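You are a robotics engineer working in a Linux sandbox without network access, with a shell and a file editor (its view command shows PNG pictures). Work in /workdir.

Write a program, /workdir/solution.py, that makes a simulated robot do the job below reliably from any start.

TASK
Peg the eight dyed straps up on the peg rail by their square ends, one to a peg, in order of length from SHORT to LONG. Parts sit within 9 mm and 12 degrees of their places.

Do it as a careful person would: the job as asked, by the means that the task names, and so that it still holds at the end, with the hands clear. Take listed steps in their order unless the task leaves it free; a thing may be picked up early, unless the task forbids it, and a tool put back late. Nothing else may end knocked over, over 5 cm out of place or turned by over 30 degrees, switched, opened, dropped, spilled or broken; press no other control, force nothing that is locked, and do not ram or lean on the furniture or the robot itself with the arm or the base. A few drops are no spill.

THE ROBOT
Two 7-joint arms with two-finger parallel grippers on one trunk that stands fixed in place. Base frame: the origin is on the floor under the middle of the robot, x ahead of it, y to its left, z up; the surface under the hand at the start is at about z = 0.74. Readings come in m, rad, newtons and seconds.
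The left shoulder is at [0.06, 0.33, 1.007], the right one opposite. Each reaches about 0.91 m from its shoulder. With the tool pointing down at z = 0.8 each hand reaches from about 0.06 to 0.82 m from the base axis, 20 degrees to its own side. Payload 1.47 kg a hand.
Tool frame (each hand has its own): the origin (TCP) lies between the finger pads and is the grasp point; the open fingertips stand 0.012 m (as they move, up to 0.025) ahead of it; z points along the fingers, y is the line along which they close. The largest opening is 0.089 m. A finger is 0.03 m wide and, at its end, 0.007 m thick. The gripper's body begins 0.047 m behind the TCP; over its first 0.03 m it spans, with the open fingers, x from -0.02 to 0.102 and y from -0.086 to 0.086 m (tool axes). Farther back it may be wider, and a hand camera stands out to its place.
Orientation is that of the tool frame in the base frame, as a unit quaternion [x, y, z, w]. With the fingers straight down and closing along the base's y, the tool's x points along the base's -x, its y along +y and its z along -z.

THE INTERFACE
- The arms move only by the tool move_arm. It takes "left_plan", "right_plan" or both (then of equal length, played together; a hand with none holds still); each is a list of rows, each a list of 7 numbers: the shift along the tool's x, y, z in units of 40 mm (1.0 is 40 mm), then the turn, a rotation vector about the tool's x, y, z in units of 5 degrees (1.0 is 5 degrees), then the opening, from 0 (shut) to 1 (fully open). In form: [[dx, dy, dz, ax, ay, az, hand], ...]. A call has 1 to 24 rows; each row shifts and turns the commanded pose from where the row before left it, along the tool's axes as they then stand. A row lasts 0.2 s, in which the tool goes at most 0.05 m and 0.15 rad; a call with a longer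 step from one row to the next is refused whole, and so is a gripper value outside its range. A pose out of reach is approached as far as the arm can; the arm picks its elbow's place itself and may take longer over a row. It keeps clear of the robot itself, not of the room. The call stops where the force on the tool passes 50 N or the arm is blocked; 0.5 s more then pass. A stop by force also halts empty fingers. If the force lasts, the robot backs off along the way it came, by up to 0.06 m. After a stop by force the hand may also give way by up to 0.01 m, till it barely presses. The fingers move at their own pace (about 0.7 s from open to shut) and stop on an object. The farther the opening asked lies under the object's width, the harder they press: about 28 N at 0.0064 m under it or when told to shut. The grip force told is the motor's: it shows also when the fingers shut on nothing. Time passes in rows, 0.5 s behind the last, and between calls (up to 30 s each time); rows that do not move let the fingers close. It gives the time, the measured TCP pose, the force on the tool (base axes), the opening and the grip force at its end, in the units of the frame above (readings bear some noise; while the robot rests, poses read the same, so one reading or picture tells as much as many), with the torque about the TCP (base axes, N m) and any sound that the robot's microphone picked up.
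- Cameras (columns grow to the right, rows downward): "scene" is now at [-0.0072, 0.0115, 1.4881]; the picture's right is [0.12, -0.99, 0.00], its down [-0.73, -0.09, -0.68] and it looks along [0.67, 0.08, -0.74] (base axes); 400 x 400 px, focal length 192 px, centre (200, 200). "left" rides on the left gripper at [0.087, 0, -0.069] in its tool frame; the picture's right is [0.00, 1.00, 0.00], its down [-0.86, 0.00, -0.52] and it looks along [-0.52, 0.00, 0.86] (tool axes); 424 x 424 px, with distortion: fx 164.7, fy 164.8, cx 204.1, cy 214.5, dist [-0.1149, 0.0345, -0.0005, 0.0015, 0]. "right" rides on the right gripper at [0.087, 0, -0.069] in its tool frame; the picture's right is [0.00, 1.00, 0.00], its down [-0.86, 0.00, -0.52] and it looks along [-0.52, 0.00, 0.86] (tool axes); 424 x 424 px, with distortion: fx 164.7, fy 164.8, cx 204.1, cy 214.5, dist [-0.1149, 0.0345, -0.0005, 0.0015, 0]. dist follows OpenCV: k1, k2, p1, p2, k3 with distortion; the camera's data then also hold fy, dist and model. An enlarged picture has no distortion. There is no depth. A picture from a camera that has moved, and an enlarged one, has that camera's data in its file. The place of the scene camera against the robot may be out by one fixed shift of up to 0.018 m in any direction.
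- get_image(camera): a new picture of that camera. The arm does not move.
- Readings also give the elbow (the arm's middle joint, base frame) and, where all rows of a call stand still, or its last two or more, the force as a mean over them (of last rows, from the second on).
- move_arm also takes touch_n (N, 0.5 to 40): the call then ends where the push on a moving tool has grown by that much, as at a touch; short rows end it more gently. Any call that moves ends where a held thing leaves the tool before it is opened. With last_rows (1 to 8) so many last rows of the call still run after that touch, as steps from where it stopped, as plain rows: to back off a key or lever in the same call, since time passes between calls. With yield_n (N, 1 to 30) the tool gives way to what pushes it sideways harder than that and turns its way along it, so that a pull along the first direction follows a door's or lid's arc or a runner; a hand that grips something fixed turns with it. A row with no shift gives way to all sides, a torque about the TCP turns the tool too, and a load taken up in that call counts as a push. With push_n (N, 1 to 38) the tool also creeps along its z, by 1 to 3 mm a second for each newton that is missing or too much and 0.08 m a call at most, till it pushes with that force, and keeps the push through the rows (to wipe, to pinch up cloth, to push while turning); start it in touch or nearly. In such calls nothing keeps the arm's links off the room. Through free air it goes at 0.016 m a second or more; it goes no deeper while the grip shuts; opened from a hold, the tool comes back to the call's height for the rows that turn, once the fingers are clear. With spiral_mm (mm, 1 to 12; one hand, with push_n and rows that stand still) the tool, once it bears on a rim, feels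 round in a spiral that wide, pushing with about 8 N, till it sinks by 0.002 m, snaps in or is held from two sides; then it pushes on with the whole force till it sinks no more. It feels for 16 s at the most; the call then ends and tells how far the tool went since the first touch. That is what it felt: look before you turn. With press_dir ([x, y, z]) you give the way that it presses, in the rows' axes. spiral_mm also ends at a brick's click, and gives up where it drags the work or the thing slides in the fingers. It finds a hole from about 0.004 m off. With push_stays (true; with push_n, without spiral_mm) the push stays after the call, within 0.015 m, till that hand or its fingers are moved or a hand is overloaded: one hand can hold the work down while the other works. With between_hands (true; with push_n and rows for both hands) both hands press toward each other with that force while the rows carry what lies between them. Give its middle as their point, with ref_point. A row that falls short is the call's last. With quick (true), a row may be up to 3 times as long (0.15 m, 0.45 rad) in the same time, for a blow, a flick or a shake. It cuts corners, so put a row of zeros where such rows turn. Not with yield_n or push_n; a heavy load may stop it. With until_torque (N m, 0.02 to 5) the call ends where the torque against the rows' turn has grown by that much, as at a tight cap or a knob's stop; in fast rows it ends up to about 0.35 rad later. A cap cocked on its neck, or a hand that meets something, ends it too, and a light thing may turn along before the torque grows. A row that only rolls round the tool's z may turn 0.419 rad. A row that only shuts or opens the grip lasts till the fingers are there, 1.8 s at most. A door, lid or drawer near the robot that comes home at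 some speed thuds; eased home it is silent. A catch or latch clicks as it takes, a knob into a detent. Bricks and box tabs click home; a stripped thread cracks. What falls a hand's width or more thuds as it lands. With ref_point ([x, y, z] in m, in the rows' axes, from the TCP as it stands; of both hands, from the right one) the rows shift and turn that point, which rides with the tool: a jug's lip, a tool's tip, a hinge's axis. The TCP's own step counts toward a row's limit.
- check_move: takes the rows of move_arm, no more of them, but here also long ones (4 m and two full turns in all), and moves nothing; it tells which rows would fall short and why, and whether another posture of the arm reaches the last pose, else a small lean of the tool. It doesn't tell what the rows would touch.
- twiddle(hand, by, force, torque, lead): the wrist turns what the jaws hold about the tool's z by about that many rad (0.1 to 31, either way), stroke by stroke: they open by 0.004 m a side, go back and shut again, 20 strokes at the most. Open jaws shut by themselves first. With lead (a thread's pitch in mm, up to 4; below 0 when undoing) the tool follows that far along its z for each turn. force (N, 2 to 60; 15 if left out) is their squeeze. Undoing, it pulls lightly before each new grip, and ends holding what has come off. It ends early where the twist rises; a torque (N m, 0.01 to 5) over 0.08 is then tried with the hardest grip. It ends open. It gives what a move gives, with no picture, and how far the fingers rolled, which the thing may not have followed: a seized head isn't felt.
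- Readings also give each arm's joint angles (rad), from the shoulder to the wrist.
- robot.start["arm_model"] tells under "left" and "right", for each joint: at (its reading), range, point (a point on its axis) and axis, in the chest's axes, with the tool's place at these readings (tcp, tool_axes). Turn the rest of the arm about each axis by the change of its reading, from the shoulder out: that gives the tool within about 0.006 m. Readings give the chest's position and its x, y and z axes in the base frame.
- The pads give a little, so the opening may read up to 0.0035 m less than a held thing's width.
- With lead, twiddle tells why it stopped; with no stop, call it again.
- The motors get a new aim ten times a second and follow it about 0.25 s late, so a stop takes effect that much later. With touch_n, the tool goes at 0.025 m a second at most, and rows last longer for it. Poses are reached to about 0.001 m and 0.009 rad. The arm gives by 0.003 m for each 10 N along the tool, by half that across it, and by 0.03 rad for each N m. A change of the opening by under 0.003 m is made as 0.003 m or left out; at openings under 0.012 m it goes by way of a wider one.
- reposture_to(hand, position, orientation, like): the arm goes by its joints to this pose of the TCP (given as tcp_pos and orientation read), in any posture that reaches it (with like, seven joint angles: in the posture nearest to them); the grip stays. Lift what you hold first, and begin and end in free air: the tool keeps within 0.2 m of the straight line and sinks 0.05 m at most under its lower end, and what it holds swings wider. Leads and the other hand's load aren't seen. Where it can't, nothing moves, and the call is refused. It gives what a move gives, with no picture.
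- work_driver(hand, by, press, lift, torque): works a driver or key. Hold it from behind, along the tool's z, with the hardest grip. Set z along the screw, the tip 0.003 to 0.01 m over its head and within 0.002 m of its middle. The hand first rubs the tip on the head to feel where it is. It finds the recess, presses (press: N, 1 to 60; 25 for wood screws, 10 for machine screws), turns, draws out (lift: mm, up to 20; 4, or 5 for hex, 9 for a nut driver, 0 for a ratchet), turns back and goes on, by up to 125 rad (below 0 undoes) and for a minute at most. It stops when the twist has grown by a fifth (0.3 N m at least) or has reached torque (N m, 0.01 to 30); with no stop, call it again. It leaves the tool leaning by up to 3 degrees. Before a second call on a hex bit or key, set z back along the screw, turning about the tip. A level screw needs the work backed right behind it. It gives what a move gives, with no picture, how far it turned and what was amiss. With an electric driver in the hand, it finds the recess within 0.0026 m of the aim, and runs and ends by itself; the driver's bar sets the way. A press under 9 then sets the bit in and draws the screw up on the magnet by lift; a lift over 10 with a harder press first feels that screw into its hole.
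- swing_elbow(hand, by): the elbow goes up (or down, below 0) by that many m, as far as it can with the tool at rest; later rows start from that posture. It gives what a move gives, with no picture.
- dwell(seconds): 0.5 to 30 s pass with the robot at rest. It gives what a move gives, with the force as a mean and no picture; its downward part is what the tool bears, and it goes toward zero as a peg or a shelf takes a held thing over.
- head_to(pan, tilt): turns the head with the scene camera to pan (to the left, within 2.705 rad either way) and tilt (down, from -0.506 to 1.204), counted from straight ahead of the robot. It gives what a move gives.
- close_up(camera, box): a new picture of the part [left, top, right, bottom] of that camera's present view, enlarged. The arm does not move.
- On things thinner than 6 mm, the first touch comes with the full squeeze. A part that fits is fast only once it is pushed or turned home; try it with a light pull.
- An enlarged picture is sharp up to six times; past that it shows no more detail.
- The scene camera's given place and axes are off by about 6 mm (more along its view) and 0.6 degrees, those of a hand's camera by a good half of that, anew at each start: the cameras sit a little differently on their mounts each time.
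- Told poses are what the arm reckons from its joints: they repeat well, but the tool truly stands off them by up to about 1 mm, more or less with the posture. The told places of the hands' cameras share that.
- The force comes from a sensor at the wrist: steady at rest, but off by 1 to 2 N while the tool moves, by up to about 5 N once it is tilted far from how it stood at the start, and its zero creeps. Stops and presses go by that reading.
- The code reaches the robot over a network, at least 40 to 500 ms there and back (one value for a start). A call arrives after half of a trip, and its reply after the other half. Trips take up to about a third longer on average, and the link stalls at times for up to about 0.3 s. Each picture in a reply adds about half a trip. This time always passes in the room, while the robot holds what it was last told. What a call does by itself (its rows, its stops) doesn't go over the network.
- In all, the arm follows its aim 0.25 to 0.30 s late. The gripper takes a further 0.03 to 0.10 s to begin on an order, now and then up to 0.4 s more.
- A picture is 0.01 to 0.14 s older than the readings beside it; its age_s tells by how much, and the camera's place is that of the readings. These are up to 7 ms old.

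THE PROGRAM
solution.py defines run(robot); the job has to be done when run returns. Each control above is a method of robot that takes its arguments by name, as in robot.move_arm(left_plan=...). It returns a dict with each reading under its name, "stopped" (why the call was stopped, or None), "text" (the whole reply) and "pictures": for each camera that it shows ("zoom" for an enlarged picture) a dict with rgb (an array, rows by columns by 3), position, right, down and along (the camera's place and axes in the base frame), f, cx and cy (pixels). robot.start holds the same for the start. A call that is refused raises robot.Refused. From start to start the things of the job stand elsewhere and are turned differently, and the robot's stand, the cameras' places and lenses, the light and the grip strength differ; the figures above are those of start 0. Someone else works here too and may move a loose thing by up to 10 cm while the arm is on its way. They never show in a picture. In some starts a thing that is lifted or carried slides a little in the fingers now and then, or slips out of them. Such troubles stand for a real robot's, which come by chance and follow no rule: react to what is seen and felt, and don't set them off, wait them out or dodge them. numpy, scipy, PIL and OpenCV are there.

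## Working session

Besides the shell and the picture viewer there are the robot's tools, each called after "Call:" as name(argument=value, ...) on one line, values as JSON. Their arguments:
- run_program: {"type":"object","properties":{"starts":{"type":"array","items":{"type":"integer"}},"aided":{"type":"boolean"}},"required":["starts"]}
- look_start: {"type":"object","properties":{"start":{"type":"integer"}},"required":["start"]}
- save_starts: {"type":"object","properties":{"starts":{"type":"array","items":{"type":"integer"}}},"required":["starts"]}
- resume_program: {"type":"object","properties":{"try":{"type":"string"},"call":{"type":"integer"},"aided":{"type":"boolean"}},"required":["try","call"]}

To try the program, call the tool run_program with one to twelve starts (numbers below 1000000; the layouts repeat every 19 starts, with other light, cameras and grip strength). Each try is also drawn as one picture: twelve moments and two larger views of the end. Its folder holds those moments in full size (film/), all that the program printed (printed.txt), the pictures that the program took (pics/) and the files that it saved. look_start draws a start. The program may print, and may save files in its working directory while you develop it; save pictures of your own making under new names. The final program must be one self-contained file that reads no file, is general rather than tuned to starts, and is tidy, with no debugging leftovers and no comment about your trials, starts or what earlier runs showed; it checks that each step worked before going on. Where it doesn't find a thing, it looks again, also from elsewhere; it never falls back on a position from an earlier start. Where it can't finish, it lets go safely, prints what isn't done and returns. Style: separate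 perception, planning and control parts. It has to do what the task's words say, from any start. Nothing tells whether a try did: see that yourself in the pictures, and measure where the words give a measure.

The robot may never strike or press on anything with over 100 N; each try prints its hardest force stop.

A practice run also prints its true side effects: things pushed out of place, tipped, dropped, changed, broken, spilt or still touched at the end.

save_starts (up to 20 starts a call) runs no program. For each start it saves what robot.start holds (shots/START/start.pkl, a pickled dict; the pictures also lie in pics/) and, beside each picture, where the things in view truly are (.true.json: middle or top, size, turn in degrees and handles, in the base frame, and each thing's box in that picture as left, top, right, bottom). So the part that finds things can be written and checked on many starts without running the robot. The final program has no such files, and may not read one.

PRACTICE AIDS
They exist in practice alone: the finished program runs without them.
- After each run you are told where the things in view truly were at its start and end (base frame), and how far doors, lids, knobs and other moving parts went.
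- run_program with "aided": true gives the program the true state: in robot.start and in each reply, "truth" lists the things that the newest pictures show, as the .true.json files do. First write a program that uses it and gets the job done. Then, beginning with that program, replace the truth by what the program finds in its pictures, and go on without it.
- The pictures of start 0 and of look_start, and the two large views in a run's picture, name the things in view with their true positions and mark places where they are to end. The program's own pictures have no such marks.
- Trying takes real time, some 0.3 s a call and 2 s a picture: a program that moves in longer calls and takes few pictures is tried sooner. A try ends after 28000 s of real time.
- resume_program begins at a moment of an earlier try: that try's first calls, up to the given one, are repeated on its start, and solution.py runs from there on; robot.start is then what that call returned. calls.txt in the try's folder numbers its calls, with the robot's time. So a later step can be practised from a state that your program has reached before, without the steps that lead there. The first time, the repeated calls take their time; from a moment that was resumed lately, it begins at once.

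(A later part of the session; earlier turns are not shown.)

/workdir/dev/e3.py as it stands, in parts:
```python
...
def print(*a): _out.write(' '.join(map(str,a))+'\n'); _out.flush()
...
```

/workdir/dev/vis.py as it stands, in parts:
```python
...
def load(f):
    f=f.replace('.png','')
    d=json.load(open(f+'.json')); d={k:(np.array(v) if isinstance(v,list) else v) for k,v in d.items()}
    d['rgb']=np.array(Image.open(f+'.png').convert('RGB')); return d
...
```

```bash
cd /workdir && cat dev/src/c_plan.py
```

```text
# ======================================================================================= planning

PARK = np.array([0.1, -0.8, 0.0, 2.2, 0.0, 1.6, -2.2])
LIMIT_MARGIN = 0.2
TRANSIT_GAP, WORK_GAP = 0.025, 0.004
FINGER_BALLS = 6
PRESS_STROKE = 0.016


def hand_balls(opening):
    """Balls (x, y, z, radius) that cover a hand, in its tool frame; the fingers come first."""
    half = opening / 2
    paired = [(0.011, half + 0.003, 0.020, 0.005), (-0.011, half + 0.003, 0.020, 0.005),
              (0, half + 0.002, -0.002, 0.015), (0, half + 0.015, -0.028, 0.018),
              (0, 0.043 + 0.6 * half, -0.048, 0.015), (0, 0.026, -0.072, 0.032),
              (0, 0.022, -0.10, 0.036), (0, 0.012, -0.135, 0.042), (0, 0.04, -0.17, 0.016),
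              (-0.046, 0.015, -0.092, 0.017), (-0.046, 0.015, -0.112, 0.017),
              (0.086, 0.007, -0.078, 0.018)]
    single = [(0.058, 0, -0.105, 0.016), (0, 0, -0.17, 0.044), (0, 0, -0.21, 0.044),
              (0, 0, -0.255, 0.047)]
    return np.array([(x, y * s, z, r) for x, y, z, r in paired for s in (1, -1)] + single)


class Arm:
    """Kinematics and bulk of one arm. Postures are rows of seven joint angles."""

    def __init__(self, start, hand):
        model = start["arm_model"][hand]
        chest = np.array(start["chest position"])
        self.side = SIDE[hand]
        self.at = np.array(model["at"])
        self.low, self.high = np.array(model["range"]).T
        self.points = np.array(model["point"]) + chest
        self.axes = unit(np.array(model["axis"]))
        self.cross = [np.cross(np.eye(3), axis) for axis in self.axes]
        self.tool = Pose(model["tcp"] + chest,
                         Rotation.from_matrix(np.transpose(model["tool_axes"])).as_matrix())

    def forward(self, q):
        """Tool positions, tool axes, joint points and joint axes of the postures."""
        R, t = np.tile(np.eye(3), (len(q), 1, 1)), np.zeros((len(q), 3))
        points, axes = np.zeros((2, len(q), 7, 3))
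        for i, cross in enumerate(self.cross):
            points[:, i], axes[:, i] = R @ self.points[i] + t, R @ self.axes[i]
            angle = (q[:, i] - self.at[i])[:, None, None]
            R = R @ (np.eye(3) + np.sin(angle) * cross + (1 - np.cos(angle)) * (cross @ cross))
            t = points[:, i] - R @ self.points[i]
        return R @ self.tool.p + t, R @ self.tool.R, points, axes

    def pose(self, posture):
        p, R = self.forward(posture[None])[:2]
        return Pose(p[0], R[0])

    def solve(self, pose, q, rounds):
        """The postures nearest to q that reach the pose, and which of them do."""
        low, high = self.low + LIMIT_MARGIN, self.high - LIMIT_MARGIN
        for _ in range(rounds):
            p, R, points, axes = self.forward(q)
            D = pose.R @ R.transpose(0, 2, 1)
            spin = (D - D.transpose(0, 2, 1))[:, (2, 0, 1), (1, 2, 0)]
            spin = unit(spin) * np.arctan2(norm(spin), np.einsum("nii->n", D) - 1)[:, None]
            error = np.c_[pose.p - p, 0.3 * spin]
            J = np.concatenate([np.cross(axes, p[:, None] - points), 0.3 * axes], 2)
            damping = (1e-6 + 0.02 * norm(error) ** 2)[:, None, None] * np.eye(6)
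            step = J @ np.linalg.solve(J.transpose(0, 2, 1) @ J + damping, error[..., None])
            step /= np.maximum(1, 2 * abs(step).max(1, keepdims=True))
            q = np.clip(q + step[..., 0], low, high)
        return q, norm(error) < 5e-4

    def balls(self, q, carried):
        """Centres and radii of balls over the tool (given in its frame) and then the links."""
        p, R, points, axes = self.forward(q)
        shoulder, upper, elbow, wrist = points[:, 1:5].transpose(1, 0, 2)
        fore = axes[:, 4] * ((elbow - wrist) * axes[:, 4]).sum(1, keepdims=True)
        a, b, c = (axes[:, 1::2] * self.side).transpose(1, 0, 2)
        links = [(wrist + 0.058 * c, 0.048), (wrist - 0.012 * c, 0.05),
                 (wrist + 0.15 * fore + 0.058 * c, 0.048), (wrist + 0.3 * fore + 0.015 * c, 0.052),
                 (wrist + 0.47 * fore, 0.05), (wrist + 0.63 * fore + 0.02 * b, 0.058),
                 ((elbow + wrist) / 2 + 0.35 * fore + 0.06 * b, 0.06), (elbow + 0.065 * b, 0.06),
                 (elbow, 0.06), (0.2 * shoulder + 0.8 * upper, 0.06),
                 (0.45 * shoulder + 0.55 * upper - 0.03 * a, 0.062),
                 (0.7 * shoulder + 0.3 * upper - 0.07 * a, 0.065), (shoulder - 0.075 * a, 0.07),
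                 (shoulder, 0.075), (shoulder - 0.1 * UP, 0.08), (shoulder - 0.2 * UP, 0.08)]
        on_tool = p[:, None] + carried[:, :3] @ R.transpose(0, 2, 1)
        centres = np.concatenate([on_tool, np.stack([centre for centre, _ in links], 1)], 1)
        return centres, np.r_[carried[:, 3], [radius for _, radius in links]]


def furniture(rail, hung, lying):
    """The frame and the boxes (low corner, high corner) in it that the arms keep off."""
    if rail is None:
        return Pose(), np.array([[(0.5, -2, 0), (2, 2, 1.08)], [(-1, 0.62, 0), (2, 2, 2)],
                                 [(-1, -2, 0), (2, -0.62, 2)]])
    end, table = (COUNT - 1) / 2 * PEG_PITCH, TABLE - rail.pose.p[2]
    boxes = [[(0.002, -end - 0.1, -0.022), (0.03, end + 0.1, 0.03)], [(0.16, -2, -1), (2, 2, 1)]]
    for s in (1, -1):
        boxes += [[(-0.002, s * (end + 0.032), -1), (0.04, s * (end + 0.072), 0)],
                  [(-0.24, s * (end + 0.032), -1), (0, s * (end + 0.072), table + 0.015)],
                  [(-2, s * 0.72, -1), (2, s * 2, 1)]]
    if lying:
        ends = rail.pose.inverse() @ np.vstack([strap.at([0, 1]) for strap in lying])
        boxes.append([ends.min(0) - (0.01, 0.03, 1), ends.max(0) + (0.01, 0.03, 0.001)])
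    for index in range(COUNT):
        y = end - index * PEG_PITCH
        boxes.append([(PEG_TAIL[0], y - 0.007, PEG_TIP[1]), (0.012, y + 0.007, PEG_TAIL[1])])
        if index in hung:
            boxes.append([(-0.004, y - 0.012, SEAT[1] - hung[index]), (0.002, y + 0.012, 0)])
    return rail.pose, np.sort(boxes, 1)


class Space:
    """What one arm may do, with what it holds, among the furniture and beside the other arm."""

    def __init__(self, arms, hand, other_posture, obstacles, opening=OPENING, load=None):
        self.arm, (self.frame, self.boxes) = arms[hand], obstacles
        self.carried = hand_balls(opening)
        self.working = FINGER_BALLS
        self.loaded = load is not None
        if self.loaded:
            spine = load.at(np.linspace(0.03, 0.97, 8))
            self.carried = np.r_[np.c_[spine, np.full(len(spine), 0.006)], self.carried]
            self.working += len(spine)
        centres, radii = arms[OTHER[hand]].balls(other_posture[None], hand_balls(OPENING))
        mast = [(-0.04, 0, z) for z in np.arange(0.8, 1.6, 0.1)]
        self.others, self.other_radii = np.r_[centres[0], mast], np.r_[radii, [0.1] * len(mast)]

    def gap(self, q, at_work=False):
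        """The least clearance of each posture. At work, fingers and load may touch things."""
        centres, radii = self.arm.balls(q, self.carried[self.working if at_work else 0:])
        gap = centres[..., 2] - TABLE
        local = self.frame.inverse() @ centres
        for low, high in self.boxes:
            gap = np.minimum(gap, norm(local - np.clip(local, low, high)))
        squares = ((centres ** 2).sum(2)[..., None] - 2 * centres @ self.others.T
                   + (self.others ** 2).sum(1))
        gap = np.minimum(gap, (np.sqrt(abs(squares)) - self.other_radii).min(2) - 0.008)
        own = norm(centres[:, :-12, None] - centres[:, None, -7:]) - radii[-7:]
        gap[:, :-12] = np.minimum(gap[:, :-12], own.min(2))
        return (gap - radii)[:, :-3].min(1)

    def trace(self, q, poses):
        """Follow straight tool moves from postures q at poses[0]: the last postures and a cost."""
        cost = np.zeros(len(q))
        for start, end in zip(poses[:1] + poses, poses):
            steps = int(norm(end.p - start.p) / 0.04 + norm(start.turn_to(end)) / 0.2) + 1
            for share in np.arange(1, steps + 1) / steps:
                before = q
                q, reached = self.arm.solve(start.toward(end, share), q, 5)
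                gap = self.gap(q, at_work=True)
                spare = np.minimum(q - self.arm.low, self.arm.high - q)
                strain = (12 * (np.clip(0.6 - spare, 0, 1) ** 2).sum(1) + 2 * norm(q - before)
                          + 3 * np.clip(1 - gap / 0.04, 0, 1) ** 2)
                cost = np.where(reached & (gap > WORK_GAP), np.maximum(cost, strain), np.inf)
        return q, cost

    def postures(self, poses):
        """All ways to make these straight moves: first postures, last postures and costs."""
        seeds = np.random.default_rng(0).uniform([-0.5, -0.6, -1.8, 0.8, -2.6, -1.2, -2.8],
                                                 [2.2, 1.5, 1.2, 2.6, 2.6, 1.8, 2.8], (80, 7))
        first, reached = self.arm.solve(poses[0], seeds, 30)
        first = first[reached]
        last, cost = self.trace(first, poses)
        good = np.isfinite(cost)
        return first[good], last[good], cost[good]

    def path(self, start, goal):
        """Postures from start to goal with free straight joint moves between them, or None."""
        ends = np.array([start, goal])
        margin = min(TRANSIT_GAP, self.gap(ends).min() - 0.002)
        tools = self.arm.forward(ends)[0]
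        slack = 0.07 if self.loaded else 0.25

        def reach(a, b):
            """The postures from a toward b that are free, and whether that is all of them."""
            q = np.linspace(a, b, int(abs(b - a).max() / 0.04) + 2)
            p = self.arm.forward(q)[0]
            near = ((p > tools.min(0) - slack) & (p < tools.max(0) + slack)).all(1)
            free = near & (self.gap(q) > margin)
            return (q, True) if free.all() else (q[:max(free.argmin(), 1)], False)

        def shortened(route):
            dense = np.vstack([np.linspace(a, b, 5)[1:] for a, b in zip(route, route[1:])])
            result = [start]
            while len(dense):
                k = next((k for k in range(len(dense) - 1, 0, -1)
                          if reach(result[-1], dense[k])[1]), 0)
                result.append(dense[k])
                dense = dense[k + 1:]
            return result

        if reach(start, goal)[1]:
            return [start, goal]
        random = np.random.default_rng(0)
        first, last = self.arm.pose(start), self.arm.pose(goal)
        trees = [[[start]], [[goal]]]
        for attempt in range(300):
            share, spread = random.uniform(), min(1.0, 0.15 + attempt / 100)
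            aim = first.toward(last, share).moved(random.normal([-0.03, 0, 0.03], 0.1) * spread)
            seed = start + share * (goal - start) + random.normal(0, spread, 7)
            target = self.arm.solve(aim @ turned(*random.normal(0, spread / 2, 3)), seed[None], 6)
            target, routes = target[0][0], [None, None]
            for k in (0, 1) if attempt % 2 else (1, 0):
                route = min(trees[k], key=lambda route: norm(route[-1] - target))
                free, joined = reach(route[-1], target)
                target = free[-1 if joined else 2 * len(free) // 3]
                routes[k] = route + [target]
                trees[k].append(routes[k])
            if joined:
                return shortened(routes[0] + routes[1][-2::-1])
        return None


def grasp_on(station, lean, bite, reverse=False):
    """The tool's pose in a strap's frame: so far from the square end, leaning toward the point
    (or the square end if below 0), the fingertips reaching so far past the strap's middle plane.
    The camera is on the side of the point unless reversed."""
    back = FINGER_AHEAD - (bite - FINGER_WIDTH / 2 * abs(np.sin(lean))) / np.cos(lean)
    return (Pose([station, 0, 0]) @ turned(y=-lean) @ turned(z=np.pi * reverse)
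            @ Pose([0, 0, -back]))


def fetch_moves(rail, strap, grasp):
    """Tool poses: looking at the strap, over it, at it, lifted, drawn out from the rail, clear."""
    at = strap.pose @ grasp
    over = at.moved(0.025 * UP)
    hover = at.moved(rail.shift(-np.clip(rail.depth(at.p) + 0.12, 0, 0.2), 0, 0.07))
    under = np.clip(rail.depth(np.r_[strap.at([0, 1]), [at.p + rail.shift(0.06)]]).max() + 0.06,
                    0, None)
    drawn = over.moved(rail.shift(-under))
    return [hover, over, at, over, drawn, drawn.moved(0.06 * UP)]


def hang_moves(rail, peg, held):
    """Tool poses: before the peg, lowered, under it, in it, upright in it, withdrawn.
    A strap that was taken with a lean goes in aslant, which keeps the wrist off the table."""
    lean = np.arcsin(-held.pose.R[2, 0])
    upright = rail.seat(peg) @ held.pose.inverse()
    aslant = rail.seat(peg) @ turned(y=np.clip(0.6 * lean, 0, 0.2)) @ held.pose.inverse()
    way_in = [(-0.05, 0.01), (-0.035, -0.026), (-0.005, -0.026), (-0.002, 0)]
    return ([aslant.moved(rail.shift(ahead, 0, up)) for ahead, up in way_in]
            + [upright.moved(rail.shift(-0.001)), upright.moved(rail.shift(-0.06, 0, 0.015))])


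def press_moves(rail, peg, hand, swing, dip, stroke):
    """Tool poses of the shut hand, camera uppermost: waiting, near the peg's tail, pressing it."""
    R = (rail.pose @ turned(z=-SIDE[hand] * swing) @ turned(y=np.pi / 2 + dip)
         @ turned(z=np.pi)).R
    edge = [0, -SIDE[hand] * (FINGER_THICKNESS - 0.001), FINGER_AHEAD + 0.001]
    touching = Pose(rail.peg(peg, PEG_TAIL) - R @ edge, R)
    return [touching.moved(rail.shift(-0.035, 0, 0.01) - 0.03 * R[:, 2]),
            touching.moved(rail.shift(-0.007)), touching.moved(rail.shift(stroke))]


def plan_fetch(spaces, postures, rail, strap, peg):
    """The best hand, grasp, and postures to begin the fetching and the hanging in, or None."""
    best, least = None, np.inf
    for hand, lean in product(HANDS, np.radians([0, 8, 15, 22])):
        grasp = grasp_on(strap.length / 2 - 0.008, lean, 0.011)
        first, last, fetching = spaces[hand].postures(fetch_moves(rail, strap, grasp))
        if not len(first):
            continue
        held = replace(strap, pose=grasp.inverse())
        stage, _, hanging = spaces[hand].postures(hang_moves(rail, peg, held))
        if not len(stage):
            continue
        fetching += 0.15 * norm(first - postures[hand]) + 2 * lean
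        cost = fetching[:, None] + hanging + 0.5 * norm(last[:, None] - stage)
        if cost.min() < least:
            i, j = np.unravel_index(cost.argmin(), cost.shape)
            best, least = (hand, grasp, first[i], stage[j]), cost.min()
    return best


def plan_press(space, posture, rail, peg, hand):
    """The tool poses that press a peg open and the posture to begin them in, or None."""
    toward = rail.pose.R.T @ (rail.peg(peg) - space.arm.points[0])
    outstretched = np.degrees(np.arctan2(-SIDE[hand] * toward[1], toward[0])), 14
    best, least = None, np.inf
    for rank, (swing, dip) in enumerate([(35, 25), (45, 30), (35, 40), (55, 40), outstretched]):
        poses = press_moves(rail, peg, hand, *np.radians([swing, dip]), PRESS_STROKE)
        first, _, cost = space.postures(poses if dip > 14 else poses[:2])
        cost += 0.3 * norm(first - posture) + 0.5 * rank
        if len(first) and cost.min() < least:
            best, least = (poses, first[cost.argmin()]), cost.min()
    return best
```

```bash
cd /workdir && cat dev/src/d_ctl.py dev/src/e_job.py dev/aid1.py dev/resume.py
```

```text
# ======================================================================================== control

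class Body:
    """The robot's moves, readings and cameras."""

    def __init__(self, robot):
        self.robot, self.reading = robot, robot.start
        self.arms = {hand: Arm(robot.start, hand) for hand in HANDS}
        self.aim = {hand: self.pose(hand) for hand in HANDS}
        self.opening = {hand: min(self.width(hand), FULL_OPENING) for hand in HANDS}
        self.cameras = {name: View(picture) for name, picture in robot.start["pictures"].items()}
        self.mount = {hand: self.pose(hand).inverse() @ self.cameras[hand].pose for hand in HANDS}
        self.correction = {name: Pose() for name in self.cameras}

    def pose(self, hand):
        return Pose(self.reading[hand + "_tcp_pos"],
                    Rotation.from_quat(self.reading[hand + "_orientation"]).as_matrix())

    def posture(self, hand):
        return np.array(self.reading[hand + "_joint angles"])

    def force(self, hand):
        return np.array(self.reading[hand + "_contact_force"])

    def width(self, hand):
        return self.reading[hand + "_grip_width"]

    def call(self, control, **arguments):
        try:
            return getattr(self.robot, control)(**arguments)
        except self.robot.Refused as refusal:
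            raise Setback(f"{control} was refused: {refusal}") from None

    def rest(self):
        self.reading = self.call("dwell", seconds=0.5)

    def grip(self, hand, opening):
        self.opening[hand] = opening
        row = [0.0] * 6 + [opening / FULL_OPENING]
        self.reading = self.call("move_arm", **{hand + "_plan": [row]})

    def move(self, hand, goal, pace=0.015, touch=None):
        """Move the tool straight, by pace in a row. Tells whether it went all the way."""
        start = self.aim[hand]
        way, turn = goal.p - start.p, start.turn_to(goal)
        count = min(24, int(max(norm(way) / pace, norm(turn) / (4 * pace))) + 1)
        rows = [[*(way @ start.toward(goal, k / count).R / count / 0.04).tolist(),
                 *(np.degrees(turn) / count / 5).tolist(), self.opening[hand] / FULL_OPENING]
                for k in range(count)]
        guard = {"touch_n": touch} if touch else {}
        self.reading = self.call("move_arm", **{hand + "_plan": rows}, **guard)
        if not self.reading["stopped"]:
            self.aim[hand] = goal
            return True
        share = (self.pose(hand).p - start.p) @ way / max(way @ way, 1e-9)
        on_line = touch and norm(way) > 0.005
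        self.aim[hand] = start.toward(goal, share) if on_line else self.pose(hand)
        return False

    def shift(self, hand, by, **how):
        return self.move(hand, self.aim[hand].moved(by), **how)

    def follow(self, hand, path):
        """Go by the joints through these postures."""
        for start, end in zip(path, path[1:]):
            for posture in np.linspace(start, end, int(abs(end - start).max() / 0.9) + 2)[1:]:
                goal = self.arms[hand].pose(posture)
                self.reading = self.call(
                    "reposture_to", hand=hand, position=goal.p.tolist(), like=posture.tolist(),
                    orientation=Rotation.from_matrix(goal.R).as_quat().tolist())
                self.aim[hand] = self.pose(hand) if self.reading["stopped"] else goal
                if self.reading["stopped"] or abs(self.posture(hand) - posture).max() > 0.2:
                    raise Setback(f"the {hand} arm did not get where it was sent")

    def turn_head(self, pan, tilt):
        self.reading = self.call("head_to", pan=pan, tilt=tilt)
        self.cameras["scene"] = View(self.call("get_image", camera="scene")["pictures"]["scene"])

    def look(self, name, points, margin=8):
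        """An enlarged view that takes in these points, with a margin in pixels."""
        camera = self.cameras[name]
        if name in HANDS:
            camera.pose = self.pose(name) @ self.mount[name]
        told = camera.pose @ self.correction[name].inverse() @ camera.pose.inverse() @ points
        pixels, size = camera.pixels(told).reshape(-1, 2), len(camera.rgb)
        low, high = np.clip([pixels.min(0) - margin, pixels.max(0) + margin], 0, size)
        side = int(max((high - low).max(), size / 6))
        left, top = np.clip((low + high - side) / 2, 0, size - side).astype(int).tolist()
        reply = self.call("close_up", camera=name, box=[left, top, left + side, top + side])
        return View(reply["pictures"]["zoom"], self.correction[name])


class Job:
    """The steps of the job; each checks its outcome and raises Setback where that is amiss."""

    def __init__(self, robot):
        self.body = Body(robot)
        self.rail = None
        self.straps = {}    # by peg: where its strap was last seen lying
        self.slots = []     # where the straps lay on their rest
        self.hung = {}      # by peg: the length of the strap in it

    def space(self, hand, other_posture=None, opening=OPENING, load=None):
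        if other_posture is None:
            other_posture = self.body.posture(OTHER[hand])
        obstacles = furniture(self.rail, self.hung, self.slots)
        return Space(self.body.arms, hand, other_posture, obstacles, opening, load)

    def travel(self, hand, posture, load=None):
        now = self.body.posture(hand)
        if posture is PARK and abs(now - PARK).max() < 0.2:
            return
        path = self.space(hand, None, self.body.width(hand), load).path(now, posture)
        if path is None:
            raise Setback(f"no free way for the {hand} arm")
        self.body.follow(hand, path)

    def glide(self, hand, poses, **how):
        for pose in poses:
            if not self.body.move(hand, pose, **how):
                raise Setback(f"the {hand} hand met something")

    def peg_up(self, peg):
        body, rail, strap = self.body, self.rail, self.straps[peg]
        plan = plan_fetch({hand: self.space(hand, PARK) for hand in HANDS},
                          {hand: body.posture(hand) for hand in HANDS}, rail, strap, peg)
        hand, grasp, begin, stage = plan
        helper = OTHER[hand]
        self.travel(helper, PARK)
        body.grip(hand, OPENING)
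        self.travel(hand, begin)
        strap = self.see_lying(hand, strap)
        moves = fetch_moves(rail, strap, grasp)
        self.glide(hand, moves[1:2])
        self.glide(hand, moves[2:3], touch=5)
        body.grip(hand, 0)
        held = replace(strap, pose=body.pose(hand).inverse() @ strap.pose)
        held.pose.p[1] = 0
        self.glide(hand, moves[3:])
        self.travel(hand, stage, held)
        held = self.see_held(hand, held)
        moves = hang_moves(rail, peg, held)
        seated = self.space(hand).trace(body.posture(hand)[None], moves[:-1])[0][0]
        presses, begin = plan_press(self.space(helper, seated, 0), PARK, rail, peg, helper)
        body.grip(helper, 0)
        self.travel(helper, begin)
        self.glide(helper, presses[1:2])
        body.shift(helper, rail.shift(0.014), touch=3, pace=0.002)
        note('tail at', ((body.pose(helper).p - presses[1].p) @ rail.pose.R - [0.007, 0, 0]).round(4))
        body.shift(helper, rail.shift(PRESS_STROKE), touch=22)
        self.glide(hand, moves[1:3])
        self.glide(hand, moves[3:5], touch=8)
        self.see_held(hand, held)
        self.glide(helper, presses[1::-1], pace=0.008)
        body.shift(hand, -0.0025 * UP)
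        body.shift(hand, 0.0025 * UP)
        body.grip(hand, OPENING)
        self.glide(hand, moves[-1:])
        self.hung[peg] = strap.length
        self.see_hung(hand, replace(strap, pose=rail.seat(peg)))

import pickle
_out=open('trace.txt','w'); LOG=[]
def note(*a): _out.write(' '.join(map(str,a))+'\n'); _out.flush()
_call=Body.call
def call(self,control,**k):
    try: r=_call(self,control,**k)
    except Setback as e: note('REFUSED',e); raise
    self.last=r
    if control=='close_up':
        LOG.append(dict(tag=getattr(self,'tag',None),cam=k['camera'],box=k['box'],pic=r['pictures']['zoom'],truth=r.get('truth'),reading={a:b for a,b in self.reading.items() if a not in('pictures','truth','text')}))
    h=k.get('hand') or ('left' if 'left_plan' in k else 'right' if 'right_plan' in k else None)
    if h: note(f"t{r['time']:.1f}",control[:4],h[0],r[h+'_tcp_pos'],'F',r[h+'_contact_force'],'w',r[h+'_grip_width'],'dq %.2f'%abs(np.array(k['like'])-r[h+'_joint angles']).max() if 'like' in k else '',(r['stopped'] or '')[:150])
    return r
Body.call=call
def true_strap(T,L):
    for t in T:
        if 'dyed' in t['name'] and abs(max(t['size'])-L)<0.005: return t
def as_strap(t):
    L=max(t['size']); R=(turned(z=np.radians(t['yaw']+90))@DOWN).R
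    return Strap(Pose(np.r_[t['centre'][:2],np.mean(t['foot_top_z'])]-R[:,0]*L/2,R),L)
class Aided(Job):
    def look(s,tag,*a):
        s.body.tag=tag; s.body.look(*a); return s.body.last['truth']
    def see_lying(s,h,strap):
        t=true_strap(s.look(('lying',strap.length),h,strap.at([-0.15,1.15]),15),strap.length); n=as_strap(t)
        if norm(n.pose.p-strap.pose.p)>0.002: note('MOVED',strap.pose.p,t)
        return n
    def see_held(s,h,held):
        T=s.look(('held',held.length,held.pose.p,held.pose.R),h,s.body.pose(h)@held.at([-0.15,1.15]),15); t=true_strap(T,held.length)
        note('held',t,'exp',(s.body.pose(h)@held.at(0.5)).round(4),[t['now'] for t in T if t.get('now')])
        if s.body.width(h)<0.01: raise Setback('lost')
        return held
    def see_hung(s,h,strap):
        t=true_strap(s.look(('hung',strap.length),h,strap.at([-0.3,1.15]),15),strap.length); note('HUNG',t,'exp',strap.at(0.5).round(4))
def run(robot):
    j=Aided(robot); b=j.body
    try:
        for h in HANDS: b.grip(h,OPENING); j.travel(h,PARK)
        b.turn_head(0,0.85)
        T=j.look(('wide',),'scene',np.array([[0.55,0.42,1.03],[0.55,-0.42,1.03]]))
        t=[t for t in T+robot.start['truth'] if 'pivot' in t][0]; k='first second third fourth fifth sixth seventh eighth'.split().index(t['name'].split()[0])
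        j.rail=rail=Rail(Pose([t['pivot'][0],t['pivot'][1]+0.06*k-0.21,1.025])); LOG.append(dict(tag=('rail',),p=rail.pose.p))
        j.slots=sorted([as_strap(t) for t in T if 'dyed' in t['name']],key=lambda s:s.length); j.straps=dict(enumerate(j.slots))
        j.look(('railzoom',),'scene',np.array([rail.peg(-1.8),rail.peg(8.8)]),3)
        for y in (1,-1): j.look(('tile',),'scene',rail.pose@[[x,v*y,-0.27] for x in (-0.34,0.12) for v in (-0.05,0.3)],2)
        for h in HANDS:
            pose=Pose(rail.peg(3.5-2*SIDE[h],(-0.1,0.055)),(rail.pose@turned(y=np.radians(120))).R)
            q,_,c=j.space(h).postures([pose]); j.travel(h,q[(c+0.3*norm(q-PARK)).argmin()])
            j.look(('fingers',),h,pose@[[0.015,0.035,0.025],[0.015,-0.035,0.025],[-0.015,0,-0.02]],5)
            j.look(('pegs',),h,np.array([rail.peg(3.5-2*SIDE[h]+d) for d in (-2.2-0.9*SIDE[h],2.2-0.9*SIDE[h])]),8)
            j.travel(h,PARK)
        for peg in range(8):
            note('=====',peg); j.peg_up(peg)
        for h in HANDS: j.travel(h,PARK)
        j.look(('end',),'scene',np.array([rail.peg(-1),rail.peg(8),rail.peg(4,(0,-0.25))]),3)
    except Setback as e: note('SETBACK',e); print(e)
    finally: pickle.dump(LOG,open('log.pkl','wb'))

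def fake_start(robot):
    st=robot.start; M={'left': ([0.0875, 0.00078, -0.07082], [0.18976, 0.18986, -0.68116, -0.68115]), 'right': ([0.08577, -0.00133, -0.06964], [0.18993, 0.18986, -0.68111, -0.68115])}
    for h in HANDS:
        c=Pose(st[h+'_tcp_pos'],Rotation.from_quat(st[h+'_orientation']).as_matrix())@Pose(M[h][0],Rotation.from_quat(M[h][1]).as_matrix())
        st['pictures'][h]=dict(position=c.p,right=c.R[:,0],down=c.R[:,1],along=c.R[:,2],f=164.7,fy=164.8,cx=204.1,cy=214.5,dist=np.array([-0.1149,0.0345,0,0,0]),rgb=np.zeros((424,424,3),np.uint8))
    st['pictures']['scene']=robot.get_image(camera='scene')['pictures']['scene']
```

```bash
cd /workdir && cat solution.py | tail -40; cat runs/016_start11/trace.txt | tail -50; ls runs/016_start11 runs/018_start11; cat dev/vis.py dev/mont.py dev/t7.py dev/t8.py
```

```text
def run(robot):
    j=Aided(robot); b=j.body
    try:
        for h in HANDS: b.grip(h,OPENING); j.travel(h,PARK)
        b.turn_head(0,0.85)
        T=j.look(('wide',),'scene',np.array([[0.55,0.42,1.03],[0.55,-0.42,1.03]]))
        t=[t for t in T+robot.start['truth'] if 'pivot' in t][0]; k='first second third fourth fifth sixth seventh eighth'.split().index(t['name'].split()[0])
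        j.rail=rail=Rail(Pose([t['pivot'][0],t['pivot'][1]+0.06*k-0.21,1.025])); LOG.append(dict(tag=('rail',),p=rail.pose.p))
        j.slots=sorted([as_strap(t) for t in T if 'dyed' in t['name']],key=lambda s:s.length); j.straps=dict(enumerate(j.slots))
        j.look(('railzoom',),'scene',np.array([rail.peg(-1.8),rail.peg(8.8)]),3)
        for y in (1,-1): j.look(('tile',),'scene',rail.pose@[[x,v*y,-0.27] for x in (-0.34,0.12) for v in (-0.05,0.3)],2)
        for h in HANDS:
            pose=Pose(rail.peg(3.5-2*SIDE[h],(-0.1,0.055)),(rail.pose@turned(y=np.radians(120))).R)
            q,_,c=j.space(h).postures([pose]); j.travel(h,q[(c+0.3*norm(q-PARK)).argmin()])
            j.look(('fingers',),h,pose@[[0.015,0.035,0.025],[0.015,-0.035,0.025],[-0.015,0,-0.02]],5)
            j.look(('pegs',),h,np.array([rail.peg(3.5-2*SIDE[h]+d) for d in (-2.2-0.9*SIDE[h],2.2-0.9*SIDE[h])]),8)
            j.travel(h,PARK)
        for peg in range(8):
            note('=====',peg); j.peg_up(peg)
        for h in HANDS: j.travel(h,PARK)
        j.look(('end',),'scene',np.array([rail.peg(-1),rail.peg(8),rail.peg(4,(0,-0.25))]),3)
    except Setback as e: note('SETBACK',e); print(e)
    finally: pickle.dump(LOG,open('log.pkl','wb'))

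def fake_start(robot):
    st=robot.start; M={'left': ([0.0875, 0.00078, -0.07082], [0.18976, 0.18986, -0.68116, -0.68115]), 'right': ([0.08577, -0.00133, -0.06964], [0.18993, 0.18986, -0.68111, -0.68115])}
    for h in HANDS:
        c=Pose(st[h+'_tcp_pos'],Rotation.from_quat(st[h+'_orientation']).as_matrix())@Pose(M[h][0],Rotation.from_quat(M[h][1]).as_matrix())
        st['pictures'][h]=dict(position=c.p,right=c.R[:,0],down=c.R[:,1],along=c.R[:,2],f=164.7,fy=164.8,cx=204.1,cy=214.5,dist=np.array([-0.1149,0.0345,0,0,0]),rgb=np.zeros((424,424,3),np.uint8))
    st['pictures']['scene']=robot.get_image(camera='scene')['pictures']['scene']
def run(robot):
    fake_start(robot); b=Body(robot); h='right'; b.opening={k:0 for k in HANDS}; p0=b.pose(h)
    def show(tag):
        r=b.reading; T=robot.close_up(camera='left',box=[134,225,274,365])['truth']
        note(tag,'aim',((b.aim[h].p-p0.p)*1000).round(1),'at',((b.pose(h).p-p0.p)*1000).round(1),'rot',np.degrees(p0.turn_to(b.pose(h))).round(1),b.posture(h),[t['now'] for t in T if 'first' in t['name']],[l for l in r['text'].split('\n') if not l.startswith(('left_','right_','chest','head','time'))])
    note(b.posture(h))
    for k in range(7):
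        b.shift(h,[0.005,0,0]); show('x')
    for k in range(3):
        b.shift(h,[0.003,-0.0037,0]); show('t')
t1.3 move l [0.3438, 0.1881, 1.1478] F [-0.1, -0.1, -0.1] w 0.0358  
t2.8 repo l [0.3335, 0.2543, 1.1556] F [-0.3, -0.2, 0.0] w 0.0358 dq 0.01 
t4.3 repo l [0.3194, 0.3034, 1.1504] F [-0.1, -0.3, -0.1] w 0.0358 dq 0.04 
t5.9 move r [0.374, -0.1158, 1.1921] F [0.0, -0.4, 0.2] w 0.0358  
t7.7 repo r [0.3192, -0.3042, 1.1501] F [0.1, 0.4, 0.2] w 0.0358 dq 0.04 
t12.1 repo l [0.5584, 0.3438, 1.1751] F [-0.7, -0.2, -1.2] w 0.0358 dq 0.01 
t14.1 repo l [0.6799, 0.17, 1.08] F [-1.2, 0.4, -1.2] w 0.0358 dq 0.08 
t16.4 repo l [0.5571, 0.347, 1.1775] F [-0.9, -0.2, -1.5] w 0.0358 dq 0.03 
t18.1 repo l [0.3196, 0.3036, 1.1499] F [-0.1, -0.1, -0.5] w 0.0358 dq 0.04 
t19.7 repo r [0.5572, -0.2965, 1.1726] F [-0.2, -0.2, -0.2] w 0.0358 dq 0.01 
t22.2 repo r [0.6795, -0.0711, 1.0812] F [-0.1, -0.1, 0.4] w 0.0358 dq 0.06 
t25.2 repo r [0.5554, -0.298, 1.1722] F [-0.1, 0.0, 0.3] w 0.0358 dq 0.02 
t27.7 repo r [0.3203, -0.3037, 1.1498] F [0.0, 0.0, -0.1] w 0.0358 dq 0.04 
===== 0
t29.2 move l [0.3194, 0.3038, 1.1499] F [-0.2, 0.1, -0.1] w 0.0358  
t31.0 repo l [0.5159, 0.1706, 1.0707] F [-0.3, 0.0, -0.1] w 0.0358 dq 0.06 
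t33.5 repo l [0.5939, -0.0226, 0.8429] F [-0.2, 0.1, -0.1] w 0.0358 dq 0.01 
t36.0 move l [0.5942, -0.0224, 0.7978] F [-0.2, 0.2, -0.2] w 0.0358  
t37.7 move l [0.5943, -0.0232, 0.7729] F [0.1, 0.3, -0.1] w 0.0358  
t39.0 move l [0.5943, -0.0232, 0.7728] F [-0.1, 0.2, -0.2] w 0.0189  
t40.2 move l [0.5942, -0.0227, 0.7982] F [0.1, 0.0, -0.5] w 0.0189  
t41.1 move l [0.5941, -0.0229, 0.7977] F [0.0, 0.1, -0.2] w 0.0189  
t42.8 move l [0.5933, -0.0228, 0.8577] F [-0.2, 0.1, -0.5] w 0.0189  
t44.4 repo l [0.6335, 0.0079, 0.8393] F [-0.2, 0.1, -0.3] w 0.0189 dq 0.04 
t46.0 repo l [0.6567, 0.0781, 0.8804] F [-1.1, 0.4, -0.9] w 0.0189 dq 0.08 
t47.5 repo l [0.7046, 0.1814, 0.8607] F [-1.2, 0.2, -1.4] w 0.0189 dq 0.02 
t48.9 repo l [0.71, 0.2486, 0.968] F [-1.6, 0.5, -2.2] w 0.0189 dq 0.02 
t50.0 repo l [0.7164, 0.2606, 0.9749] F [-1.8, 1.0, -2.0] w 0.0189 dq 0.02 
held {'name': 'black dyed short strap', 'centre': [0.729, 0.26, 0.967], 'size': [0.019, 0.11, 0.003], 'yaw': -90.0, 'tilt': 90, 'foot_top_z': [0.912, 1.022]} exp [0.7297 0.2606 0.9665] []
t51.8 move r [0.3202, -0.3038, 1.1499] F [-0.2, 0.1, 0.1] w 0.0  
t53.5 repo r [0.5477, -0.1638, 1.1866] F [0.2, -0.2, 0.3] w 0.0 dq 0.02 
t56.0 repo r [0.6867, 0.0329, 1.1634] F [-0.2, 0.0, 0.3] w 0.0 dq 0.02 
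t57.7 repo r [0.6883, 0.2309, 1.0806] F [-0.3, 0.1, 0.4] w 0.0 dq 0.15 
t60.0 move r [0.7388, 0.2497, 1.0629] F [-0.2, -0.1, 0.2] w 0.0  
t62.3 move r [0.7478, 0.2506, 1.0626] F [-1.4, 0.4, 0.6] w 0.0  stopped in row 8 (right hand): the force on the tool changed by as much as was asked; the commanded pose now lies on the row's line, as far along as t
tail at [ 0.0019  0.0013 -0.0004]
t63.6 move r [0.7519, 0.2527, 1.0653] F [-10.6, 0.7, 0.9] w 0.0  
t64.9 move l [0.7308, 0.26, 0.9386] F [-1.9, 0.3, -2.2] w 0.0189  
t66.2 move l [0.7603, 0.26, 0.9392] F [-1.8, 0.4, -2.3] w 0.0189  
t67.7 move l [0.7612, 0.2602, 0.9441] F [-1.3, 0.4, -5.3] w 0.0189  stopped in row 2 (left hand): the force on the tool changed by as much as was asked; the commanded pose now lies on the row's line, as far along as th
SETBACK the left hand met something
runs/016_start11:
calls.txt
film
film.png
log.pkl
pics
printed.txt
solution.py
trace.txt

runs/018_start11:
calls.txt
film
film.png
pics
printed.txt
solution.py
trace.txt
import json,numpy as np,cv2
from PIL import Image
def load(f):
    f=f.replace('.png','')
    d=json.load(open(f+'.json')); d={k:(np.array(v) if isinstance(v,list) else v) for k,v in d.items()}
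    d['rgb']=np.array(Image.open(f+'.png').convert('RGB')); return d
def proj(d,P):
    q=(P-d['position'])@np.column_stack([d['right'],d['down'],d['along']])
    x=q[...,0]/q[...,2]; y=q[...,1]/q[...,2]
    if 'dist' in d:
        k1,k2,p1,p2,k3=d['dist']; r=x*x+y*y; k=1+k1*r+k2*r*r+k3*r**3
        x,y=x*k+2*p1*x*y+p2*(r+2*x*x),y*k+p1*(r+2*y*y)+2*p2*x*y
    return np.stack([d['f']*x+d['cx'],d.get('fy',d['f'])*y+d['cy']],-1)
def rect(d,o,u,v,ur,vr,res,grid=0.005):
    a=np.arange(ur[0],ur[1],res); b=np.arange(vr[1],vr[0],-res)
    P=np.array(o)+a[None,:,None]*np.array(u)+b[:,None,None]*np.array(v)
    m=(proj(d,P)-0.5).astype(np.float32)
    im=cv2.remap(d['rgb'],m[...,0],m[...,1],cv2.INTER_CUBIC)
    if grid:
        g=im.copy()
        for t in np.arange(np.ceil(ur[0]/grid),ur[1]/grid):
            c=int((t*grid-ur[0])/res); cv2.line(g,(c,0),(c,len(b)),(255,255,255),1)
            if t%2==0: cv2.putText(im,f'{t*grid*1000:.0f}',(c,12),0,0.4,(255,255,0)); cv2.putText(g,f'{t*grid*1000:.0f}',(c,12),0,0.4,(255,255,0))
        for t in np.arange(np.ceil(vr[0]/grid),vr[1]/grid):
            c=int((vr[1]-t*grid)/res); cv2.line(g,(0,c),(len(a),c),(255,255,255),1)
            if t%2==0: cv2.putText(im,f'{t*grid*1000:.0f}',(0,c),0,0.4,(255,255,0)); cv2.putText(g,f'{t*grid*1000:.0f}',(0,c),0,0.4,(255,255,0))
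        im=cv2.addWeighted(im,0.75,g,0.25,0)
    return im
import sys
from PIL import Image, ImageDraw
out=sys.argv[1]; cols=int(sys.argv[2]); S=int(sys.argv[3]); fs=sys.argv[4:]
W=Image.new('RGB',(cols*S,((len(fs)-1)//cols+1)*S))
for i,f in enumerate(fs):
    im=Image.open(f).convert('RGB'); k=S/max(im.size); im=im.resize((int(im.size[0]*k),int(im.size[1]*k)),Image.LANCZOS)
    ImageDraw.Draw(im).text((3,3),'/'.join(f.split('/')[-3:]),fill=(255,255,0))
    W.paste(im,((i%cols)*S,(i//cols)*S))
W.save(out)
import sys,pickle,time
sys.path.insert(0,'/workdir/dev')
exec(open('/workdir/dev/src/a_head.py').read()+open('/workdir/dev/src/c_plan.py').read())
from truth import truth
def layout(s):
    T=truth(s); t=[t for t in T if 'pivot' in t][0]; k='first second third fourth fifth sixth seventh eighth'.split().index(t['name'].split()[0])
    rail=Rail(Pose([t['pivot'][0],t['pivot'][1]+0.06*k-0.21,1.025]))
    S=[]
    for t in T:
        if 'dyed' in t['name']:
            L=max(t['size']); R=(turned(z=np.radians(t['yaw']+90))@DOWN).R
            S.append(Strap(Pose(np.r_[t['centre'][:2],0.7595]-R[:,0]*L/2,R),L))
    return rail,sorted(S,key=lambda s:s.length)
if __name__=='__main__':
  for s in map(int,sys.argv[1:]):
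    st=pickle.load(open(f'/workdir/shots/{s}/start.pkl','rb')); arms={h:Arm(st,h) for h in HANDS}
    rail,S=layout(s); hung={}; print('==',s,rail.pose.p,len(S),arms['left'].pose(PARK).p)
    for strap in S:
        i=round((strap.length-0.11)/0.015)
        t0=time.time(); ob=furniture(rail,hung); out=[]
        for h,lean,off in product(HANDS,(0,10,20),(0.008,0.06)):
            if strap.length/2-off<0.04: continue
            g=grasp_on(strap.length/2-off,np.radians(lean),0.011); held=Strap(g.inverse(),strap.length)
            sp=Space(arms,h,PARK,ob); f0,f1,fc=sp.postures(fetch_moves(rail,strap,g))
            h0,h1,hc=sp.postures(hang_moves(rail,i,held))
            if not len(fc) or not len(hc): out.append((np.inf,h[0],lean,off,len(fc),len(hc))); continue
            C=fc[:,None]+hc[None]+0.5*norm(f1[:,None]-h0[None])+0.2*norm(f0-PARK)[:,None]; a,b=np.unravel_index(C.argmin(),C.shape)
            out.append((C.min(),h[0],lean,off,f0[a],h0[b],h,held))
        best=min(out,key=lambda o:o[0])
        print(i,' '.join(f'{o[1]}{o[2]}{"*"*(o[3]>.02)}:'+(f'{o[0]:.1f}' if o[0]<99 else 'F'*(o[4]==0)+'H'*(o[5]==0)) for o in out),end=' | ')
        if best[0]<99:
            h=best[6]; qa=Space(arms,h,PARK,ob).trace(best[5][None],hang_moves(rail,i,best[7])[:4])[0][0]
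            sp=Space(arms,OTHER[h],qa,ob,0)
            for sw,dip in product((25,39,50),(17,30,45)):
                c=sp.postures(press_moves(rail,i,OTHER[h],np.radians(sw),np.radians(dip),0.012))[2]
                print(f'{c.min():.1f}' if len(c) else '-',end=' ')
        print(f't{time.time()-t0:.1f}'); hung[i]=strap.length
from t7 import *
for s in map(int,sys.argv[1:]):
    st=pickle.load(open(f'/workdir/shots/{s}/start.pkl','rb')); arms={h:Arm(st,h) for h in HANDS}
    rail,S=layout(s); hung={}; print('==',s,rail.pose.p,end=' ')
    Q={h:np.array(st[h+'_joint angles']) for h in HANDS}; t0=time.time()
    def go(h,q,ob,w=OPENING,load=None):
        sp=Space(arms,h,Q[OTHER[h]],ob,w,load); p=sp.path(Q[h],q); g=sp.gap(np.array([Q[h],q])).min(); Q[h]=q
        return ('X' if p is None else f'{sum(abs(a-b).max() for a,b in zip(p,p[1:])):.0f}')+(f'(g{g*1000:.0f})' if g<0.015 else '')
    print([go(h,PARK,furniture(None,{},[])) for h in HANDS],np.round(arms['left'].pose(PARK).p,2))
    for i,strap in enumerate(S):
        ob=furniture(rail,hung,S)
        pl=plan_fetch({h:Space(arms,h,PARK,ob) for h in HANDS},Q,rail,strap,i)
        if not pl: print(i,'NOPLAN',end=' | '); continue
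        h,g,q0,q1=pl; o=OTHER[h]; held=Strap(g.inverse(),strap.length); r=[go(o,PARK,ob),go(h,q0,ob)]
        sp=Space(arms,h,PARK,ob); q,c1=sp.trace(q0[None],fetch_moves(rail,strap,g)); Q[h]=q[0]
        r.append(go(h,q1,ob,0.019,held)); M=hang_moves(rail,i,held)
        qa,c2=sp.trace(q1[None],M[:5])
        pp=plan_press(Space(arms,o,qa[0],ob,0),Q[o],rail,i,o)
        r.append(go(o,pp[1],ob,0) if pp else 'NOPRESS'); Q[h]=sp.trace(q1[None],M)[0][0]; hung[i]=strap.length
        print(f'{h[0]}{np.degrees(np.arcsin(-held.pose.R[2,0])):.0f} {c1[0]:.1f} {c2[0]:.1f}',','.join(r),end=' | ')
    print(f't{time.time()-t0:.0f}')
```

View /workdir/start0/pics/000_scene.png

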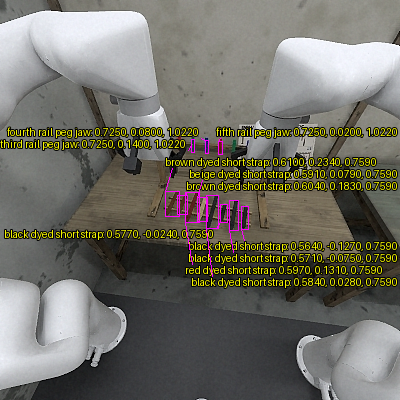

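```bash
cd /workdir && cat > dev/showlog.py <<'E'
import sys,pickle,numpy as np
from PIL import Image, ImageDraw
def mont(items,out,cols,S):
    W=Image.new('RGB',(cols*S,((len(items)-1)//cols+1)*S))
    for i,(rgb,t) in enumerate(items):
        im=Image.fromarray(np.clip(rgb,0,255).astype(np.uint8)); k=S/max(im.size); im=im.resize((int(im.size[0]*k),int(im.size[1]*k)),Image.LANCZOS)
        ImageDraw.Draw(im).text((3,3),t,fill=(255,255,0)); W.paste(im,((i%cols)*S,(i//cols)*S))
    W.save(out)
if __name__=='__main__':
    L=pickle.load(open(sys.argv[1]+'/log.pkl','rb')); tags=sys.argv[4:]
    it=[(e['pic']['rgb'],f"{i} {e['tag'][:2]} {e['cam']}") for i,e in enumerate(L) if 'pic' in e and (not tags or e['tag'][0] in tags or str(i) in tags)]
    mont(it,'/tmp/m.png',int(sys.argv[2]),int(sys.argv[3])); print(len(it),it[0][0].shape)
E
python3 dev/showlog.py runs/016_start11 4 450
```

```text
10 (400, 400, 3)
```

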